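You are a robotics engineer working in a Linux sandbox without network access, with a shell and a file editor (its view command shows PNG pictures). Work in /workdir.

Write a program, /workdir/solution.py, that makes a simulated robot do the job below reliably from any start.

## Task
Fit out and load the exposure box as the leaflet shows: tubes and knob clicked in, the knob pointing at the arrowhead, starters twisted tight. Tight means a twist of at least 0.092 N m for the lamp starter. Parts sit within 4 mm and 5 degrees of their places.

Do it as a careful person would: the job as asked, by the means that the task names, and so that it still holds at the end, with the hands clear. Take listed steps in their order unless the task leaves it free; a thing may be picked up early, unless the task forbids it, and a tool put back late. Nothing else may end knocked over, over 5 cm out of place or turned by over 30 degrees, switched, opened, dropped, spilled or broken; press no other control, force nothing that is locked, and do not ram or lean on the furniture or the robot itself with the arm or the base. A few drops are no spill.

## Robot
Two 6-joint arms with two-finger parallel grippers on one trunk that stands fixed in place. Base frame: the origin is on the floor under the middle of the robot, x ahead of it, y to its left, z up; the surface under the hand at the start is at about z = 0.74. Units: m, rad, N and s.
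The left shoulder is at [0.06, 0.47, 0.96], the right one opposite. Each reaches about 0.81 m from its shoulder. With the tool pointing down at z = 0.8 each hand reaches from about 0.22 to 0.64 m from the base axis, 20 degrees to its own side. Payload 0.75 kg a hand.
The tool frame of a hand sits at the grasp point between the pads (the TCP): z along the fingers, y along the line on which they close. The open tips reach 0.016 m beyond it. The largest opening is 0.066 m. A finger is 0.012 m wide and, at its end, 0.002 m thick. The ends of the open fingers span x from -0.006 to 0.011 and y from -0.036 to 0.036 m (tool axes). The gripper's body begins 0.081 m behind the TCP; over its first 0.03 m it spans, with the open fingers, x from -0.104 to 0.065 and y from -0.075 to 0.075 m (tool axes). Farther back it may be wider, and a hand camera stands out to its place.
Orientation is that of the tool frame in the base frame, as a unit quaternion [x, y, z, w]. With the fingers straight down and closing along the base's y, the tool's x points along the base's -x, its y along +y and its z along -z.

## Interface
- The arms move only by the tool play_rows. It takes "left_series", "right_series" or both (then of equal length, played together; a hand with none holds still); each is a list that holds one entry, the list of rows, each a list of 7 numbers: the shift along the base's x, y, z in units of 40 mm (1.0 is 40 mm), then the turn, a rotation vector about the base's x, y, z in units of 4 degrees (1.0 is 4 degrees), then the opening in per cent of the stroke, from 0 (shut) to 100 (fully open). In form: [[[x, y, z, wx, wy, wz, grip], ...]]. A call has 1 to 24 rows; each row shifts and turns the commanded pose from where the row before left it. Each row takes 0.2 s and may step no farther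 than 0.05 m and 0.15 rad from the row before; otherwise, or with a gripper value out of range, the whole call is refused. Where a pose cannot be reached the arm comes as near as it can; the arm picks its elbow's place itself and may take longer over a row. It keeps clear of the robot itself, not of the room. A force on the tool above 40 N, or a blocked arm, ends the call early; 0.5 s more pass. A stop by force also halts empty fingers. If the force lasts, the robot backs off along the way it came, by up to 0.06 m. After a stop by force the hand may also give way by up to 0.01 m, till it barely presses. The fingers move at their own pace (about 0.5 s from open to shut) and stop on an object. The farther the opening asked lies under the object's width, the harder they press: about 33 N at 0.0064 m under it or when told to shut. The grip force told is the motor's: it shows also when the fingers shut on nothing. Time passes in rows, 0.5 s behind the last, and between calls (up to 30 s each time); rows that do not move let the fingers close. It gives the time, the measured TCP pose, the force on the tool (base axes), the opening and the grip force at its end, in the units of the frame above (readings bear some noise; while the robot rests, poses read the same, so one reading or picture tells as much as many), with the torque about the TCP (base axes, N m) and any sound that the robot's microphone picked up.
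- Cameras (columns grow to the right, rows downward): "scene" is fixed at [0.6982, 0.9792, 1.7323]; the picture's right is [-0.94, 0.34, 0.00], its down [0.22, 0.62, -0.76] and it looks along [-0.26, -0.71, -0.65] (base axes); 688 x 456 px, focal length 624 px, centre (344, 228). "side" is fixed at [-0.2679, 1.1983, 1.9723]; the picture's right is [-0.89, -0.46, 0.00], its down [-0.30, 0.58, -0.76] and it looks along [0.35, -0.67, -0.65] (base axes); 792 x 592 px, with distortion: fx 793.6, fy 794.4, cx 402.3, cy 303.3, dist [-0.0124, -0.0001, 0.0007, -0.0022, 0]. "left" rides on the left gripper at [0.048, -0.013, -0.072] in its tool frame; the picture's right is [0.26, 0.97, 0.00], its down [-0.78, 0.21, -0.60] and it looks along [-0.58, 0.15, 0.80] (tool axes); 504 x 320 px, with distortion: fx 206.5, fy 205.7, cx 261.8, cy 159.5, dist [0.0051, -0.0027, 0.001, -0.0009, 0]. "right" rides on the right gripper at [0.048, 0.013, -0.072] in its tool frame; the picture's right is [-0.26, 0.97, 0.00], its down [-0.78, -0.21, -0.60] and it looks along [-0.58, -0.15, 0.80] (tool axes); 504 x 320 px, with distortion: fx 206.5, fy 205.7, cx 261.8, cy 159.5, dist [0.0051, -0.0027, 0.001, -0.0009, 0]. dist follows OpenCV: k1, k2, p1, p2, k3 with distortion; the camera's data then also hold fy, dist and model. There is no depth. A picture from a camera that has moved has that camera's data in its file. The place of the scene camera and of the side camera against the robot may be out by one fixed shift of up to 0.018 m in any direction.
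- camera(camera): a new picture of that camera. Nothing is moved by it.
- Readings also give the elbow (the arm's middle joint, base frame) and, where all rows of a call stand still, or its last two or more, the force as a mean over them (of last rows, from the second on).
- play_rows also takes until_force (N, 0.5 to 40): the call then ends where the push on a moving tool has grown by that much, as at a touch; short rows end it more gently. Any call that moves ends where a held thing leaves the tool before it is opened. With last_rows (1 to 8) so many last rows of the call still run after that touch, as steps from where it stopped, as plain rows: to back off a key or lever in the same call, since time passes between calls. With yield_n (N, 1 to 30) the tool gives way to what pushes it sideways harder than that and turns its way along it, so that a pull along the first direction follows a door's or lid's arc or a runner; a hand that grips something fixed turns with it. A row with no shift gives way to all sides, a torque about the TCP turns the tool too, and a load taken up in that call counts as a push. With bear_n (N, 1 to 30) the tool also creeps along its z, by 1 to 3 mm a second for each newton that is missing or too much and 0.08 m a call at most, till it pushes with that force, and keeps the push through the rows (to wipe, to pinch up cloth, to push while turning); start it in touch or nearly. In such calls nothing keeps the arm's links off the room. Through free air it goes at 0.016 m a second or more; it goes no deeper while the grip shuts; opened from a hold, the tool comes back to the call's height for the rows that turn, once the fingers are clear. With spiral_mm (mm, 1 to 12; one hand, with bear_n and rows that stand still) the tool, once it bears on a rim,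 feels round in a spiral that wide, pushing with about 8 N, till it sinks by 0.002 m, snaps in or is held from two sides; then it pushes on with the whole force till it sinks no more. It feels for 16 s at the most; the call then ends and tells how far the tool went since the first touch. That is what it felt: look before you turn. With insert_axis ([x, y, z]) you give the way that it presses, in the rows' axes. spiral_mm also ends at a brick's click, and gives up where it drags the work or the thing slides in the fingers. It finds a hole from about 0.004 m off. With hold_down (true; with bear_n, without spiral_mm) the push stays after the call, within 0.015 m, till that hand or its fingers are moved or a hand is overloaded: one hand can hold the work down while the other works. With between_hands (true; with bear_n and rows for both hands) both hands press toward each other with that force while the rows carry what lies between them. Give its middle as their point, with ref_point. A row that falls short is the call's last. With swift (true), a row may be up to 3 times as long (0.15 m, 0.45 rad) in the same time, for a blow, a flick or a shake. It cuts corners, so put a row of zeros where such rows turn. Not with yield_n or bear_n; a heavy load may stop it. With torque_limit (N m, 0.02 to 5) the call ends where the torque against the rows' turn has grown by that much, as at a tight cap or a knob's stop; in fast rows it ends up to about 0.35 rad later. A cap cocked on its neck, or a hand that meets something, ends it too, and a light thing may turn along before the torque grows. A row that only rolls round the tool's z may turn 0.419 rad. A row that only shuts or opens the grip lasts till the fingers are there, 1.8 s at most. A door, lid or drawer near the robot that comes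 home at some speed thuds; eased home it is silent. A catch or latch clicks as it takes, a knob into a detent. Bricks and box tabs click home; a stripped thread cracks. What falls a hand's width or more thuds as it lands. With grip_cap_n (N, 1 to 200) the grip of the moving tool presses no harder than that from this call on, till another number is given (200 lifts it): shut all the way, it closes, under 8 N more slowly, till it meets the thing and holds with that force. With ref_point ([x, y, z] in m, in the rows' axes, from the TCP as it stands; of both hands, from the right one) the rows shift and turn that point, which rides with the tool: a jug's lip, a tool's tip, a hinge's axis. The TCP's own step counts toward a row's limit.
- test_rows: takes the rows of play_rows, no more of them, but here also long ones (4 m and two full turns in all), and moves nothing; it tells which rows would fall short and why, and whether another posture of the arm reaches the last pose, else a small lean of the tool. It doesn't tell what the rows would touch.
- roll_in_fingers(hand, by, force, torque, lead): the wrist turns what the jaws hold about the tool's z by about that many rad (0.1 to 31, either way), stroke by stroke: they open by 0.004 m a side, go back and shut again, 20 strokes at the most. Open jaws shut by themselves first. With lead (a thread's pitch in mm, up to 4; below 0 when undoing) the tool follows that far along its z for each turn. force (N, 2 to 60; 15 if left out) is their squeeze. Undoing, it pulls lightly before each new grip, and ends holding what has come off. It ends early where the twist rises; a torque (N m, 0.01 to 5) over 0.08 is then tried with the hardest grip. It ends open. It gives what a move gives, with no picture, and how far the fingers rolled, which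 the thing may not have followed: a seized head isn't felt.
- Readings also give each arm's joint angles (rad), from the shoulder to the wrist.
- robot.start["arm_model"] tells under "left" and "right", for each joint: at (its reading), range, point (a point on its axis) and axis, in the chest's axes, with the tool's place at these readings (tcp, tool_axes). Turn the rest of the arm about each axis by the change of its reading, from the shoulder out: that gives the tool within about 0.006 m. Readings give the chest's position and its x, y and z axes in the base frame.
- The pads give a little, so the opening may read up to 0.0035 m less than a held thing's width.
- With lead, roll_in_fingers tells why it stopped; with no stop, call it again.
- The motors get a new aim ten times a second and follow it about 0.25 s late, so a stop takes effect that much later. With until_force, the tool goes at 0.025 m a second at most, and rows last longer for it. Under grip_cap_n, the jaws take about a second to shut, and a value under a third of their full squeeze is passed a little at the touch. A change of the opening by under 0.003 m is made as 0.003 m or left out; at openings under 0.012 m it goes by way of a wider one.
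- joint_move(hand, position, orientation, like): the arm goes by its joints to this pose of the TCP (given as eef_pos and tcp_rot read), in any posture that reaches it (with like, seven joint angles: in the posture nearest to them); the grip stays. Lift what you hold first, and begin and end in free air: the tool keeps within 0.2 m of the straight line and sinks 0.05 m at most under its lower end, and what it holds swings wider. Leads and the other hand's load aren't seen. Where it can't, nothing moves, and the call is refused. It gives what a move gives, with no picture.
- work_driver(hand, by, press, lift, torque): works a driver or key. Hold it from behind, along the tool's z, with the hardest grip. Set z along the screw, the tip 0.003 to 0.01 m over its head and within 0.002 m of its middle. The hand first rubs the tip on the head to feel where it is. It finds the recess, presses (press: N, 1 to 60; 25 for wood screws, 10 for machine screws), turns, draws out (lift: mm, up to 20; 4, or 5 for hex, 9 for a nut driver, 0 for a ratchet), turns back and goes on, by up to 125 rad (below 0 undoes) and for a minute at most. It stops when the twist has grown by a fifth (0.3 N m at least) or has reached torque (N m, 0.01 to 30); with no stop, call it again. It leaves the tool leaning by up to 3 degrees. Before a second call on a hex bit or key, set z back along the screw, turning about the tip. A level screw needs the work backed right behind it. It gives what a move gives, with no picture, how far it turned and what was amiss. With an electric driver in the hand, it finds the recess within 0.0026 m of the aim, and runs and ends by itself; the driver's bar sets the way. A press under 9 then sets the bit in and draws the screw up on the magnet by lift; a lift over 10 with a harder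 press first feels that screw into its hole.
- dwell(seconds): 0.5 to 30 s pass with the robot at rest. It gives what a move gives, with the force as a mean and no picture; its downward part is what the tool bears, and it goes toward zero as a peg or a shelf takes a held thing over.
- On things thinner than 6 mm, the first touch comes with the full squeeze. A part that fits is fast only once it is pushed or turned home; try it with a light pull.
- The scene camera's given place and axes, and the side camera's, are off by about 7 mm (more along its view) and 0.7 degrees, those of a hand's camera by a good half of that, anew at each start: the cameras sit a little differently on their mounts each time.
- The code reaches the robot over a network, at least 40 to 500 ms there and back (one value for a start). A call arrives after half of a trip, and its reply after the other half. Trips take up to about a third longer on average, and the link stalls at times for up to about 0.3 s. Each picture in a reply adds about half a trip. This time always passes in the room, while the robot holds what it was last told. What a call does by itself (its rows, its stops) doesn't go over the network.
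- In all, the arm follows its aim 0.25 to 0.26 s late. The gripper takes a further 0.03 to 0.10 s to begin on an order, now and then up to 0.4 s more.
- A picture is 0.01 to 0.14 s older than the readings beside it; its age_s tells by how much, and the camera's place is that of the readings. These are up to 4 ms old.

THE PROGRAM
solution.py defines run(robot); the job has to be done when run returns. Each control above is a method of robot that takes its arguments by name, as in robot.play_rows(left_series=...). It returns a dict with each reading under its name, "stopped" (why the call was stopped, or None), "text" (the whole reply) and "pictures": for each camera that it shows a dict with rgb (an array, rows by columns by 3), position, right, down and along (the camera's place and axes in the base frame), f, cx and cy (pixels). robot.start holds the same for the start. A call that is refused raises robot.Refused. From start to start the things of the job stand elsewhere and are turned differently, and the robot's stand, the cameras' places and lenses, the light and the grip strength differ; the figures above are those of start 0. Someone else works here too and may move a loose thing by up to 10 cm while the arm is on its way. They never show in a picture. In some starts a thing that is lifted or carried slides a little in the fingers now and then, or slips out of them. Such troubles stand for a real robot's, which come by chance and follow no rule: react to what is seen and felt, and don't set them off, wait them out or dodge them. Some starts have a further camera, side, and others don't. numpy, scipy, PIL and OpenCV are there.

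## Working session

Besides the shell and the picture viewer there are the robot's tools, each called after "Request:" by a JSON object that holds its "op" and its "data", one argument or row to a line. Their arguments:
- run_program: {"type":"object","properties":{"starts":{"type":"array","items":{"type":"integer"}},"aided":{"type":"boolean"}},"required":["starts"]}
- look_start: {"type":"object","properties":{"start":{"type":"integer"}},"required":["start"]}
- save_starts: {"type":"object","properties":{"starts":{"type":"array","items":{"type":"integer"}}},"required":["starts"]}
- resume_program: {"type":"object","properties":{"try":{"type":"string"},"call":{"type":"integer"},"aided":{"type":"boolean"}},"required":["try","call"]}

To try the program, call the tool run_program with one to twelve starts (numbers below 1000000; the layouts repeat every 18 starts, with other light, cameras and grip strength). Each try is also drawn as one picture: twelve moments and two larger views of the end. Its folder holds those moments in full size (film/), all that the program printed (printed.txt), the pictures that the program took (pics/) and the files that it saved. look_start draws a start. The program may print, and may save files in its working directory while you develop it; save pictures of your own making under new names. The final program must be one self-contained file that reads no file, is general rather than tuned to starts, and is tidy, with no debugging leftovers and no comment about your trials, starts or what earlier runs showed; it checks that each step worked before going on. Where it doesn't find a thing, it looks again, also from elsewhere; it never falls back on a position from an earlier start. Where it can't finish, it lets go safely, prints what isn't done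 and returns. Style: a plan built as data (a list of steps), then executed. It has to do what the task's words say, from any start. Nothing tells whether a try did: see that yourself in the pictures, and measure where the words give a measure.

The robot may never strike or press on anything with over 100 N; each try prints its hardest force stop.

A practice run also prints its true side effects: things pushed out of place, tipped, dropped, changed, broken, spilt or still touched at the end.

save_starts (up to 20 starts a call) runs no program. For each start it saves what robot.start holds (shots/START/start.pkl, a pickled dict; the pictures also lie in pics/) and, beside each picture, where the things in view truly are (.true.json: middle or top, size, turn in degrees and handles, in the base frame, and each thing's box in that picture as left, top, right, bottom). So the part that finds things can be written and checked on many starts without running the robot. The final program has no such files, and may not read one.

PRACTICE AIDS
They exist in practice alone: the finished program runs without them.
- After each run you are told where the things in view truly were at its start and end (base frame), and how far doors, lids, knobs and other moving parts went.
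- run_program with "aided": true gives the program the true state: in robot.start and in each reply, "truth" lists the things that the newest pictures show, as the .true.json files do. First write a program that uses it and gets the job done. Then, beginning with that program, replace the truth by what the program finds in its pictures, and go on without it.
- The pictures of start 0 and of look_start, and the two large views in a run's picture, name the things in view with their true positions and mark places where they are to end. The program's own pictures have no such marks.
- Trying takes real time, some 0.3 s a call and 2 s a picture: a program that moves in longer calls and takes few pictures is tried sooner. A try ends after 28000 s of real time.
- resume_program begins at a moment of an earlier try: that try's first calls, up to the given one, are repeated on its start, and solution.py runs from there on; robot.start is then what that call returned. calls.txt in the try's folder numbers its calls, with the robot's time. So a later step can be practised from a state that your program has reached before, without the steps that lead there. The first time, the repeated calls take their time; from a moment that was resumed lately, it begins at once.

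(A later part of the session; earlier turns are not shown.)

```bash
cd /workdir && ls && wc -l src/*
```

```text
build.sh
dev
pics
runs
shots
solution.py
src
start0
tmp
  131 src/10_geometry.py
  165 src/20_shapes.py
  282 src/30_vision.py
  146 src/40_arm.py
  215 src/50_room.py
   86 src/60_motion.py
  142 src/65_survey.py
  133 src/70_planning.py
  115 src/80_handling.py
  161 src/85_fitting.py
   16 src/88_plan.py
   25 src/90_main.py
 1617 total
```

```bash
cd /workdir && cat src/10_geometry.py src/20_shapes.py
```

```text
"""Fits out and loads the exposure box.

Lengths are in mm and angles in rad. Poses are 4x4 matrices in the room frame, which has the axes of the
robot's base and its origin at the height of the table top.
"""
from dataclasses import dataclass, field
from functools import cached_property
from itertools import product

import cv2
import numpy as np
from scipy.optimize import least_squares
from scipy.spatial.transform import Rotation

# ---------------------------------------------------------------------------------------------------------------
# Geometry and kinematics
# ---------------------------------------------------------------------------------------------------------------

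DEG = np.pi / 180
X, Y, Z = range(3)
UP = np.array([0.0, 0.0, 1.0])
TABLE_HEIGHT = 740.0

UPPER_ARM, FOREARM, WRIST_TO_TCP, ELBOW_SET = 305.94, 300.0, 199.7, np.arctan2(60, 300)
JOINT_LOW = np.array([-2.9, -1.7, 0.40, -2.9, 0.2, -2.95])
JOINT_HIGH = np.array([2.9, 1.2, 2.95, 2.9, 2.1, 2.95])


def shift(x=0.0, y=0.0, z=0.0):
    """Translation; like turn, it gives a stack of poses for array arguments."""
    offset = np.stack(np.broadcast_arrays(x, y, z), -1)
    pose = np.tile(np.eye(4), offset.shape[:-1] + (1, 1))
    pose[..., :3, 3] = offset
    return pose


def turn(axis, angle):
    angle = np.asarray(angle, float)
    i, j = (axis + 1) % 3, (axis + 2) % 3
    pose = np.tile(np.eye(4), angle.shape + (1, 1))
    pose[..., i, i] = pose[..., j, j] = np.cos(angle)
    pose[..., j, i], pose[..., i, j] = np.sin(angle), -np.sin(angle)
    return pose


def inverse(pose):
    return np.linalg.inv(pose)


def place(pose):
    return pose[..., :3, 3]


def transform(pose, points):
    return np.asarray(points, float) @ np.swapaxes(pose[..., :3, :3], -1, -2) + place(pose)[..., None, :]


def from_vector(vector):
    """Pose from a shift and a rotation vector."""
    pose = shift(*vector[:3])
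    pose[:3, :3] = Rotation.from_rotvec(vector[3:]).as_matrix()
    return pose


def to_vector(pose):
    return np.concatenate([place(pose), Rotation.from_matrix(pose[..., :3, :3]).as_rotvec()], -1)


def difference(goal, pose):
    """Shift and rotation vector, in the room's axes, that take pose to goal."""
    vector = to_vector(goal @ inverse(pose))
    vector[..., :3] = place(goal) - place(pose)
    return vector


def displaced(pose, vector):
    """The reverse of difference."""
    return shift(*place(pose)) @ from_vector(vector) @ shift(*-place(pose)) @ pose


def norm(vector):
    return np.linalg.norm(vector, axis=-1)


def unit(vector):
    return vector / np.maximum(norm(vector), 1e-9)[..., None]


def angle_between(a, b):
    return np.arccos(np.clip((unit(a) * unit(b)).sum(-1), -1, 1))


def circle(count):
    return np.arange(count) * 2 * np.pi / count


def combine(first, second):
    """Every product of a pose of the first stack with one of the second."""
    return (first.reshape(-1, 1, 4, 4) @ second.reshape(1, -1, 4, 4)).reshape(-1, 4, 4)


def forward(joints):
    """Pose of the tool in the shoulder's frame."""
    q = np.moveaxis(joints, -1, 0)
    return (turn(Z, q[0]) @ turn(Y, q[1] + ELBOW_SET) @ shift(z=UPPER_ARM) @ turn(Y, q[2] - ELBOW_SET)
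            @ shift(z=FOREARM) @ turn(Z, q[3]) @ turn(Y, q[4]) @ turn(Z, q[5]) @ shift(z=WRIST_TO_TCP))


def backward(pose):
    """Joints for a tool pose in the shoulder's frame; beyond reach they come out with the elbow straight."""
    wrist = place(pose) - WRIST_TO_TCP * pose[..., :3, Z]
    span = np.minimum(norm(wrist), UPPER_ARM + FOREARM)
    yaw = np.arctan2(wrist[..., Y], wrist[..., X])
    pitch = np.arctan2(norm(wrist[..., :2]), wrist[..., Z])
    skew = UPPER_ARM ** 2 - FOREARM ** 2
    upper = pitch - np.arccos(np.clip((span ** 2 + skew) / (2 * UPPER_ARM * span), -1, 1)) - ELBOW_SET
    fore = pitch + np.arccos(np.clip((span ** 2 - skew) / (2 * FOREARM * span), -1, 1))
    rest = turn(Y, -fore) @ turn(Z, -yaw) @ pose
    return np.stack([yaw, upper, fore - upper, np.arctan2(rest[..., Y, Z], rest[..., X, Z]),
                     np.arccos(np.clip(rest[..., Z, Z], -1, 1)), np.arctan2(rest[..., Z, Y], -rest[..., Z, X])], -1)


def joint_margin(joints):
    return np.minimum(joints - JOINT_LOW, JOINT_HIGH - joints).min(-1)


def jacobian(joints):
    return difference(forward(joints + 1e-6 * np.eye(6)), forward(joints)).T / 1e-6


DOWN = turn(Y, np.pi)
# ---------------------------------------------------------------------------------------------------------------
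# Models of the things
# ---------------------------------------------------------------------------------------------------------------


class Shape:
    """Coloured blocks (xs, ys, zs, colour) and rods along z (x, y, radius, zs, colour)."""

    def __init__(self, blocks=(), rods=(), step=3.0):
        spans = np.sort(np.array([block[:3] for block in blocks], float).reshape(-1, 3, 2))
        self.low, self.high = spans[..., 0], spans[..., 1]
        self.rods = np.array([(x, y, r, *zs) for x, y, r, zs, _ in rods], float).reshape(-1, 5)
        self.colours = np.array([solid[-1] for solid in (*blocks, *rods)] + ['none'])
        self.step = step
        points, tangents = [], []
        for span, axis, i, j in product(spans, range(3), (0, 1), (0, 1)):
            run = self.spread(*span[axis])
            edge = np.tile(np.roll([0, span[(axis + 1) % 3, i], span[(axis + 2) % 3, j]], axis), (len(run), 1))
            edge[:, axis] = run
            points.append(edge)
            tangents.append(np.tile(np.eye(3)[axis], (len(run), 1)))
        for x, y, radius, bottom, top in self.rods:
            angles = circle(int(9 * radius / step) + 4)
            for z in (bottom, top) if top - bottom > 1 else (top,):
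                points.append(np.c_[x + radius * np.cos(angles), y + radius * np.sin(angles), z + 0 * angles])
                tangents.append(np.c_[-np.sin(angles), np.cos(angles), 0 * angles])
        self.points, self.tangents = np.vstack(points), np.vstack(tangents)
        self.corners = np.array(list(product(*zip(self.points.min(0), self.points.max(0)))))
        self.middle = self.corners.mean(0)
        self.radius = norm(self.points - self.middle).max()

    def spread(self, low, high):
        count = int((high - low) / self.step + 0.5)
        return low + (np.arange(count) + 0.5) * (high - low) / max(count, 1)

    def edges(self, eye):
        """Points and tangents along all edges, with the rods' outlines as seen from the eye."""
        points, tangents = [self.points], [self.tangents]
        for (x, y, radius, bottom, top), side in product(self.rods, (-1, 1)):
            away = eye[:2] - (x, y)
            angle = np.arctan2(away[Y], away[X]) + side * np.arccos(radius / max(radius, norm(away)))
            run = np.outer(self.spread(bottom, top), UP)
            points.append(run + (x + radius * np.cos(angle), y + radius * np.sin(angle), 0))
            tangents.append(0 * run + UP)
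        return np.vstack(points), np.vstack(tangents)

    def cast(self, eye, rays):
        """Depth, colour and face of the first surface on each ray."""
        rays = np.where(np.abs(rays) < 1e-9, 1e-9, rays)
        a, b = (self.low - eye) / rays[:, None], (self.high - eye) / rays[:, None]
        entries = np.minimum(a, b)
        enter, leave, faces = [entries.max(2)], [np.maximum(a, b).min(2)], [entries.argmax(2)]
        away, square = eye[:2] - self.rods[:, :2], (rays[:, :2] ** 2).sum(1)[:, None]
        closest = -(rays[:, :2] @ away.T) / square
        chord = np.sqrt(np.maximum(closest ** 2 - ((away ** 2).sum(1) - self.rods[:, 2] ** 2) / square, 0))
        a, b = (self.rods[:, 3] - eye[Z]) / rays[:, 2:], (self.rods[:, 4] - eye[Z]) / rays[:, 2:]
        enter = np.hstack(enter + [np.maximum(closest - chord, np.minimum(a, b))])
        leave = np.hstack(leave + [np.minimum(closest + chord, np.maximum(a, b))])
        faces = np.hstack(faces + [np.where(np.minimum(a, b) > closest - chord, Z, 3)])
        depths = np.where((enter < leave) & (enter > 0), enter, 1e6)
        rows, first = np.arange(len(rays)), depths.argmin(1)
        missed = depths[rows, first] == 1e6
        return depths[rows, first], self.colours[np.where(missed, -1, first)], np.where(missed, -1, faces[rows, first])

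    def distance(self, points):
        """Signed distance of the points from the surface."""
        points = points[:, None]
        blocks = np.maximum(self.low - points, points - self.high)
        rods = np.stack([norm(points[..., :2] - self.rods[:, :2]) - self.rods[:, 2],
                         np.maximum(self.rods[:, 3] - points[..., Z], points[..., Z] - self.rods[:, 4])], -1)
        return np.hstack([norm(np.maximum(out, 0)) + np.minimum(out.max(2), 0) for out in (blocks, rods)]).min(1)


def mirrored(xs, ys, zs, colour, axis, about=0.0):
    spans = [xs, ys, zs]
    spans[axis] = [2 * about - value for value in spans[axis]]
    return [(xs, ys, zs, colour), (*spans, colour)]


def frame_bars(half_x, half_y, bar, zs, colour):
    return (mirrored((half_x - bar, half_x), (-half_y, half_y), zs, colour, X)
            + mirrored((bar - half_x, half_x - bar), (half_y - bar, half_y), zs, colour, Y))


WELL_Y, FLOOR_Z, PANEL_Z, LEDGE_Z, RIM_Z = 49.0, 8.8, 34.5, 46.0, 51.4
CLIP_XS, SOCKET_XS, SOCKET_Y, SHAFT = (-42.0, 0.0, 42.0), (-35.0, 10.0, 55.0), -93.0, (-58.0, -134.0)
PANE_Z, PIN_Y = 5.0, 42.0


def box_shape():
    """The origin is under the middle of the box; the panel is at its -y end and the arrowhead points along x."""
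    half = [((-68, 68), (143, 159), (0, LEDGE_Z), 'teal'), ((-84, 84), (154, 159), (LEDGE_Z, RIM_Z), 'teal')]
    half += mirrored((79, 84), (89, 154), (LEDGE_Z, RIM_Z), 'teal', X)
    for x in CLIP_XS:
        half += [((x - 11.3, x + 11.3), (117.8, 126.4), (FLOOR_Z, 30.7), 'white'),
                 ((x - 9, x + 9), (107, 117), (FLOOR_Z, 13), 'white')]
        half += mirrored((x + 8.5, x + 10.3), (107, 117), (FLOOR_Z, 22.4), 'white', X, x)
    blocks = [((-84, 84), (-159, -61), (0, PANEL_Z), 'teal'), ((-68, 68), (-45, 143), (0, FLOOR_Z), 'steel')]
    blocks += mirrored((68, 84), (-61, 159), (0, LEDGE_Z), 'teal', X)
    blocks += [block for solid in half for block in mirrored(*solid, Y, WELL_Y)]
    rods = [(*SHAFT, 3, (PANEL_Z, PANEL_Z + 10), 'steel')]
    for x in SOCKET_XS:
        rods += [(x, SOCKET_Y, 14.5, (PANEL_Z, PANEL_Z + 0.5), 'white'),
                 (x, SOCKET_Y, 10.8, (PANEL_Z, PANEL_Z + 0.51), 'teal')]
    return Shape(blocks, rods, step=4.0)


SHAPES = {
    'box': box_shape(),
    'leaflet': Shape([((-1, 0), (-210, 210), (0, 328), 'paper')], step=12.0),
    'stand': Shape([((-300, 170), (-750, 750), (0, 78), 'dark')],
                   [(60, y, 75, (80, 260), 'dark') for y in (-470, 470)], step=50.0),
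    'tube': Shape(rods=[(0, 0, 8, (-68, -58), 'steel'), (0, 0, 8, (-58, 58), 'lilac'), (0, 0, 8, (58, 68), 'steel')],
                  step=2.0),
    'starter': Shape(rods=[(0, 0, 10.5, (-17.5, 6), 'plastic'), (0, 0, 10.5, (6, 12), 'green'),
                           (0, 0, 10.5, (12, 17.5), 'plastic')], step=1.5),
    'knob': Shape([((0.5, 14), (-1.6, 1.6), (16, 16.8), 'plastic')],
                  [(0, 0, 15, (0, 15), 'black'), (0, 0, 14, (15, 16), 'black')], step=1.5),
    'glass': Shape(frame_bars(78, 104, 10, (0, 17.9), 'mirror') + frame_bars(78, 104, 10, (17.9, 18), 'metal')
                   + [((-68, 68), (-94, 94), (0, PANE_Z), 'pane')], [(12, 0, 11, (PANE_Z, PANE_Z + 0.1), 'dark')]),
    'screen': Shape(frame_bars(63.5, 89.5, 18, (0, 28), 'wood') + [((-45.5, 45.5), (-71.5, 71.5), (0, 3), 'pink')]),
    'pad': Shape([((-43, 43), (-69, 69), (0, 11), 'dark'), ((-43, 43), (-69, 69), (11, 21), 'ply'),
                  ((-24.5, 24.5), (-7, 7), (21, 50), 'brown')],
                 [(0, y, 3.5, (21, 50), 'steel') for y in (-PIN_Y, PIN_Y)]),
    'weight': Shape(rods=[(0, 0, 22, (0, 20), 'red'), (0, 0, 4.5, (19.6, 20.01), 'hole')], step=2.0),
}


@dataclass(eq=False)
class Thing:
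    kind: str
    pose: np.ndarray
    fitted: bool = False
    doubt: float = np.inf

    @property
    def shape(self):
        return SHAPES[self.kind]

    @property
    def middle(self):
        return transform(self.pose, [self.shape.middle])[0]


# Outline of the +y finger in the tool frame, with y counted from its pad.
FINGER_TIP = np.array([[8.3, 0.4, 17.2], [-1.5, 0.0, 15.4]])
FINGER_WAIST = np.array([[15.6, 17.6, -20.0], [-14.3, 3.5, -20.0]])
FINGER_ROOT = np.array([[20.0, 27.0, -45.0], [20.0, 6.0, -50.0], [-26.0, 6.5, -55.0], [-26.0, 27.0, -55.0]])
KNUCKLE = np.array([[26 + 7.5 * np.cos(a), y, -55 + 7.5 * np.sin(a)] for a in circle(12) for y in (6, 24)]
                   + [[x, y, -64] for x in (-30, 28) for y in (6, 24)])


def on_finger(points, gap, side):
    return (points + (0, gap / 2, 0)) * (1, side, 1)


def hand_spheres(gap):
    """Centres and radii of spheres that stand for the hand, in the tool frame."""
    finger = np.array([(x, y, z) for z in (16, 10, 3, -5, -14, -24, -36, -50)
                       for x in np.linspace(0.36 * z - 7.5, 11.7 - 0.2 * z, 3) for y in (0, 9.2 - 0.43 * z)])
    fingers = [(*point, 0) for side in (-1, 1) for point in on_finger(finger, gap, side)]
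    body = [(x, y, -96, 20) for x in np.linspace(-89, 50, 7) for y in np.linspace(-60, 60, 6)]
    camera_and_rails = [(x, side * y, z, r) for x, y, z, r in ((55, 13, -78, 27), (0, 62, -72, 15)) for side in (-1, 1)]
    spheres = np.array(fingers + body + camera_and_rails + [(0, 0, -145, 50), (0, 0, -200, 50)], float)
    return spheres[:, :3], spheres[:, 3]
```

```bash
cd /workdir && cat src/30_vision.py
```

```text
# ---------------------------------------------------------------------------------------------------------------
# Vision
# ---------------------------------------------------------------------------------------------------------------

# Mean and spread of log(red / green), log(blue / green) and log(green).
HUES = {
    'teal': ((-0.37, 0.08, 4.35), (0.13, 0.07, 0.65)),
    'table': ((0.17, -0.22, 4.75), (0.055, 0.06, 0.5)),
    'white': ((0.01, -0.055, 5.25), (0.06, 0.055, 0.35)),
    'grey': ((-0.02, -0.06, 4.65), (0.08, 0.07, 0.3)),
    'olive': ((0.01, -0.165, 4.65), (0.035, 0.035, 0.3)),
    'dark': ((0.0, -0.05, 3.7), (0.1, 0.09, 0.4)),
    'wood': ((0.2, -0.43, 4.9), (0.07, 0.1, 0.6)),
    'brown': ((0.43, -0.42, 4.5), (0.09, 0.14, 0.6)),
    'red': ((1.0, -0.16, 4.2), (0.24, 0.09, 0.7)),
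    'pink': ((0.66, 0.31, 4.5), (0.19, 0.11, 0.7)),
    'lilac': ((0.04, 0.19, 5.1), (0.06, 0.07, 0.6)),
    'green': ((-0.6, -0.38, 4.7), (0.27, 0.16, 0.7)),
}
FINGER_HUE = (0.005, -0.08, 3.5)
BLENDS = {
    'metal': {'white': 1, 'grey': 1},
    'steel': {'metal': 1, 'olive': 1},
    'paper': {'steel': 1},
    'plastic': {'steel': 1},
    'pane': {'olive': 1, 'grey': 0.4, 'lilac': 0.5},
    'mirror': {'table': 0.5, 'metal': 0.5, 'dark': 0.5, 'brown': 0.5, 'wood': 0.5, 'olive': 0.3},
    'black': {'dark': 1, 'grey': 1, 'olive': 0.5},
    'hole': {'red': 1, 'dark': 1, 'steel': 1},
    'ply': {'wood': 1, 'table': 0.5},
}


def sample(image, pixels):
    grid = np.asarray(pixels, np.float32)
    if grid.ndim == 2:
        return sample(image, grid[:, None])[:, 0]
    return cv2.remap(image, grid[..., 0], grid[..., 1], cv2.INTER_LINEAR, borderMode=cv2.BORDER_CONSTANT)


class View:
    """An undistorted picture, the pose of its camera and a mask of what the hand leaves free."""

    def __init__(self, picture, pose, cast=np.zeros(3)):
        self.pose, self.cast, self.joints = pose, cast, None
        self.focal = np.array([picture['f'], picture.get('fy', picture['f'])])
        self.centre = np.array([picture['cx'], picture['cy']])
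        self.size = np.array(picture['rgb'].shape[1::-1])
        matrix = np.array([[self.focal[0], 0, self.centre[0]], [0, self.focal[1], self.centre[1]], [0, 0, 1]])
        maps = cv2.initUndistortRectifyMap(matrix, np.array(picture.get('dist', np.zeros(5)), float), None, matrix,
                                           tuple(self.size), cv2.CV_32FC1)
        self.rgb = cv2.remap(picture['rgb'].astype(np.float32), *maps, cv2.INTER_CUBIC, None, cv2.BORDER_REPLICATE)
        self.smooth = cv2.GaussianBlur(self.rgb, (0, 0), 0.6) / 210
        self.free = np.zeros(self.rgb.shape[:2], np.float32)
        self.free[2:-2, 2:-2] = 1
        self.blends = {}

    @cached_property
    def features(self):
        red, green, blue = cv2.split(np.log(np.maximum(cv2.GaussianBlur(self.rgb, (0, 0), 0.8), 0) + 4))
        return red - green, blue - green, green

    def own_cast(self):
        """How far the hues are off in this picture: roughly by the grey fingers, then by the table if it shows."""
        features = np.stack(self.features, -1)[::4, ::4]
        cast = np.median(features[(self.free[::4, ::4] < 0.5) & (features[..., 2] < 4.4)], 0) - FINGER_HUE
        for window in 0.09, 0.07, 0.07:
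            offsets = features - HUES['table'][0]
            table = (np.abs(offsets - cast) < (window, window, 0.6)).all(-1)
            if table.mean() > 0.1:
                cast = np.median(offsets[table], 0)
        return cast

    @cached_property
    def hues(self):
        features = [feature - float(offset) for feature, offset in zip(self.features, self.cast)]
        odds = {name: np.exp(-0.5 * sum(((f - m) / s) ** 2 for f, m, s in zip(features, *hue)))
                for name, hue in HUES.items()}
        total = sum(odds.values()) + 0.005
        return {name: value / total for name, value in odds.items()}

    def colour(self, name):
        """For each pixel, the chance that it has this colour."""
        if name in BLENDS and name not in self.blends:
            self.blends[name] = sum(share * self.colour(part) for part, share in BLENDS[name].items())
        return self.blends[name] if name in BLENDS else self.hues[name]

    def pixels(self, local):
        return local[..., :2] / np.maximum(local[..., 2:], 1.0) * self.focal + self.centre

    def project(self, points):
        return self.pixels(transform(inverse(self.pose), points))

    def rays(self, pixels):
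        return np.c_[(pixels - self.centre) / self.focal, np.ones(len(pixels))]

    def on_level(self, pixels, height):
        """Where the pixels' rays meet a level plane."""
        rays = self.rays(pixels) @ self.pose[:3, :3].T
        return place(self.pose) + rays * ((height - self.pose[Z, 3]) / np.minimum(rays[:, 2:], -1e-3))

    def cover(self, local, margin=3):
        """Masks the convex hull of points in the camera's frame."""
        hull = cv2.convexHull(np.clip(self.pixels(local), -4000, 4000).astype(np.int32))
        cv2.fillConvexPoly(self.free, hull, 0)
        cv2.polylines(self.free, [hull], True, 0, 2 * margin)

    def hidden(self, local, others):
        """Which of these points in the camera's frame lie behind one of the other things."""
        hidden = np.zeros(len(local), bool)
        for other in others:
            to_other = inverse(other.pose) @ self.pose
            middle, towards = transform(inverse(to_other), [other.shape.middle])[0], unit(local)
            near = np.flatnonzero(norm(np.cross(towards, middle)) < other.shape.radius)
            if len(near):
                depths = other.shape.cast(place(to_other), towards[near] @ to_other[:3, :3].T)[0]
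                hidden[near] |= depths < norm(local[near]) - 2
        return hidden


def visible_edges(view, shape, pose, others):
    """The shape's edge points that show in the picture, their normals there and the colours on both sides."""
    to_camera = inverse(view.pose) @ pose
    eye = place(inverse(to_camera))
    points, tangents = shape.edges(eye)
    local = transform(to_camera, points)
    keep = (local[:, Z] > 15) & (sample(view.free, view.pixels(local)) > 0.9)
    keep[keep] = ~view.hidden(local[keep], others)
    points, local, pixels = points[keep], local[keep], view.pixels(local[keep])
    normals = unit(view.pixels(local + 0.1 * tangents[keep] @ to_camera[:3, :3].T) - pixels) @ [[0, 1], [-1, 0]]
    (depth_a, colour_a, face_a), (depth_b, colour_b, face_b) = (
        shape.cast(eye, view.rays(pixels + side * normals) @ to_camera[:3, :3]) for side in (-0.15, 0.15))
    keep = ((np.abs(np.minimum(depth_a, depth_b) - local[:, Z]) < 2.5)
            & ((colour_a != colour_b) | (face_a != face_b) | (np.abs(depth_a - depth_b) > 3)))
    return points[keep], pixels[keep], normals[keep], colour_a[keep], colour_b[keep]


def nearest_edges(view, pixels, normals, before, after, reach):
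    """Seeks along each normal for a step between the two colours; gives its pixel and a weight."""
    steps = np.arange(-reach - 2, reach + 2.1, 0.5)
    lines = pixels[:, None] + steps[:, None] * normals[:, None]
    profile = sum(sample(view.smooth, lines + side * normals[:, None, ::-1] * (1, -1)) for side in (-1, 0, 1)) / 3
    slope, steps = norm(profile[:, 5:-3] - profile[:, 3:-5]), steps[4:-4]
    free = sample(view.free, lines)
    trust = free[:, :-8] * free[:, 8:]
    for name in {*before, *after} - {'none'}:
        chance = sample(view.colour(name), lines)
        ahead, behind = chance[:, :-8], chance[:, 8:]
        for own, other, here, there in (before, after, ahead, behind), (after, before, behind, ahead):
            trust[own == name] *= 0.1 + here[own == name]
            outline = (own == name) & (other == 'none')
            trust[outline] *= 1.1 - there[outline]
    peak = (slope >= np.roll(slope, 1, 1)) & (slope >= np.roll(slope, -1, 1))
    peak[:, [0, -1]] = False
    merit = peak * np.minimum(slope, 0.1) ** 0.7 * trust * np.exp(-(steps / reach) ** 2)
    rows, best = np.arange(len(pixels)), np.clip(merit.argmax(1), 1, len(steps) - 2)
    left, top, right = (slope[rows, best + k] for k in (-1, 0, 1))
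    offset = steps[best] + np.clip(0.25 * (left - right) / np.minimum(left - 2 * top + right, -1e-6), -0.5, 0.5)
    weight = np.minimum(top / 0.04, 1) * np.minimum(trust[rows, best], 1) * peak[rows, best]
    return pixels + offset[:, None] * normals, weight * ((before != after) | (reach < 5))


def edge_slopes(view, points, normals, frame):
    """How many pixels each edge point moves along its normal as its thing shifts and turns in the frame."""
    local, to_frame = transform(inverse(view.pose), points), inverse(frame)
    pull = normals * view.focal / local[:, 2:]
    pull = np.c_[pull, -(pull * local[:, :2]).sum(1) / local[:, Z]] @ (to_frame @ view.pose)[:3, :3].T
    return np.c_[pull, np.cross(transform(to_frame, points), pull)]


def adjust(view, points, goals, normals, weights, pose, prior, reach):
    """Moves a pose so that its points fall on the edges. The prior is (pose, frame, spread in that frame)."""
    expected, frame, spread = prior
    to_frame, stiffness = inverse(frame), np.diag(1 / np.asarray(spread, float) ** 2)
    for stage in range(5):
        placed = transform(pose, points)
        misses, slopes = ((goals - view.project(placed)) * normals).sum(1), edge_slopes(view, placed, normals, frame)
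        scale = max(0.6, reach / (3 + stage))
        weighted = slopes.T * weights / (1 + (misses / scale) ** 2) ** 2 / (2 * scale) ** 2
        drift = to_vector(to_frame @ pose @ inverse(expected) @ frame)
        step = np.linalg.solve(weighted @ slopes + stiffness, weighted @ misses - stiffness @ drift)
        pose = frame @ from_vector(step) @ to_frame @ pose
    return pose, np.abs(misses)


def fit(view, shape, pose, spread, frame=None, others=(), reaches=(8, 5, 3, 2.5)):
    """Fits the shape's edges to the picture; gives the pose and how well each of its visible edge points was met."""
    prior = pose, shift(*transform(pose, [shape.middle])[0]) if frame is None else frame, spread
    for reach in reaches:
        points, pixels, normals, before, after = visible_edges(view, shape, pose, others)
        if len(points) < 15:
            return prior[0], np.zeros(1)
        goals, weights = nearest_edges(view, pixels, normals, before, after, reach)
        pose, misses = adjust(view, points, goals, normals, weights, pose, prior, reach)
    return pose, weights * (misses < 1)


def agreement(view, shape, pose, offsets=np.zeros((1, 3)), others=(), grid=24):
    """How well the picture has the shape's colours (-1 to 1, 0 where unseen), for each offset of the pose.

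    Also gives the share of the shape that is in sight.
    """
    to_camera = inverse(view.pose) @ pose
    local = transform(to_camera, shape.points[::3])
    outline = np.clip(view.pixels(local), -0.5 * view.size, 1.5 * view.size)
    low, high = outline.min(0), outline.max(0)
    border = 0.12 * (high - low) + 2
    pixels = np.stack(np.meshgrid(*np.linspace(low - border, high + border, grid).T), -1).reshape(-1, 2)
    rays = view.rays(pixels)
    depths, colours, _ = shape.cast(place(inverse(to_camera)), rays @ to_camera[:3, :3])
    hit = colours != 'none'
    if hit.sum() < 8:
        return np.zeros(len(offsets)), 0.0
    fringe = cv2.dilate(hit.reshape(grid, grid).astype(np.uint8), np.ones((3, 3))).ravel() > hit
    points = rays * np.where(hit, depths, np.median(depths[hit]))[:, None]
    used = hit | fringe
    points, colours = points[used], colours[used]
    moved = view.pixels(points + (offsets @ view.pose[:3, :3])[:, None])
    seen = sample(view.free, moved) * ~view.hidden(points, others)
    names, counts = np.unique(colours[colours != 'none'], return_counts=True)
    outside, total = colours == 'none', 0
    stray = np.zeros(seen[:, outside].shape)
    for name, count in zip(names, counts):
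        chance = sample(view.colour(name), moved)
        total = total + ((2 * chance - 1) * seen)[:, colours == name].mean(1) * count ** 0.5
        stray = np.maximum(stray, chance[:, outside] * (count > 0.25 * counts.max()))
    around = ((1 - 2 * stray) * seen[:, outside]).sum(1) / max(outside.sum(), 1)
    return 0.7 * total / (counts ** 0.5).sum() + 0.3 * around, seen[len(offsets) // 2, ~outside].mean()


def best_match(view, shape, poses, reach, count=7, others=()):
    """Slides each pose over its level within the reach; gives the best agreement and its pose."""
    offsets = np.array([(x, y, 0) for x, y in product(np.linspace(-reach, reach, count), repeat=2)])
    scores = np.array([agreement(view, shape, pose, offsets, others)[0] for pose in poses])
    which, where = np.unravel_index(scores.argmax(), scores.shape)
    return scores.max(), shift(*offsets[where]) @ poses[which]


def blobs(view, colour, height, areas, mask=1):
    """Middles of the patches of a colour whose area on that level lies in a range."""
    patches = cv2.morphologyEx((view.colour(colour) * view.free * mask > 0.5).astype(np.uint8), cv2.MORPH_CLOSE,
                               np.ones((3, 3)))
    count, labels, stats, _ = cv2.connectedComponentsWithStats(patches)
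    found = []
    for label in np.flatnonzero(stats[1:, cv2.CC_STAT_AREA] >= 8) + 1:
        pixels = np.argwhere(labels == label)[:, ::-1].astype(float)
        points = view.on_level(pixels, height)
        depths = (points - place(view.pose)) @ view.pose[:3, Z]
        area = depths ** 3 / view.focal.prod() / abs(view.pose[Z, 3] - height)
        if areas[0] < area.sum() < areas[1] and depths.min() < 700:
            found.append(area @ points / area.sum())
    return found


def fit_fingers(view, gap, prior):
    """Fits the fingers' edges; gives the tool's pose in the frame that the view's pose is in."""
    lines = [(FINGER_TIP[0], FINGER_WAIST[0], np.linspace(0.06, 0.8, 14), -1),
             (FINGER_TIP[1], FINGER_WAIST[1], np.linspace(0.08, 0.95, 14), 1),
             (FINGER_TIP[0], FINGER_TIP[1], np.linspace(0.3, 0.7, 3), 1)]
    points, ahead = (np.vstack([on_finger(start + np.outer(run + lead * sense * side, end - start), gap, side)
                                for side in (-1, 1) for start, end, run, sense in lines]) for lead in (0, 0.01))
    light = np.log(view.smooth.mean(2) + 0.1)

    def outline(pose):
        pixels = view.project(transform(pose, points))
        return pixels, unit(view.project(transform(pose, ahead)) - pixels) @ [[0, 1], [-1, 0]]

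    across, along = np.linspace(-15, 15, 25), np.linspace(-30, 30, 25)
    poses = combine(view.pose @ shift(*np.meshgrid(across, across, along)), inverse(view.pose) @ prior[0])
    pixels, normals = outline(poses)
    inside, outside = (sample(light, pixels + side * normals) for side in (-3, 3))
    pose = poses[(np.clip(outside - inside, -0.2, 0.4) * (inside < np.log(0.6))).mean(1).argmax()]
    for reach in (6, 4, 3, 2):
        pixels, normals = outline(pose)
        steps = np.arange(-reach - 1, reach + 1.1, 0.25)
        profile = sample(light, pixels[:, None] + steps[:, None] * normals[:, None])
        slope = (profile[:, 4:] - profile[:, :-4]) * (profile[:, :-4] < np.log(0.6))
        best = slope.argmax(1)
        weights = np.clip(slope.max(1) / 0.1, 0, 1) * (best > 0) * (best < slope.shape[1] - 1)
        goals = pixels + steps[2:-2][best, None] * normals
        pose, misses = adjust(view, points, goals, normals, 4 * weights, pose, prior, reach)
    return pose, (weights * (misses < 0.8)).mean()
```

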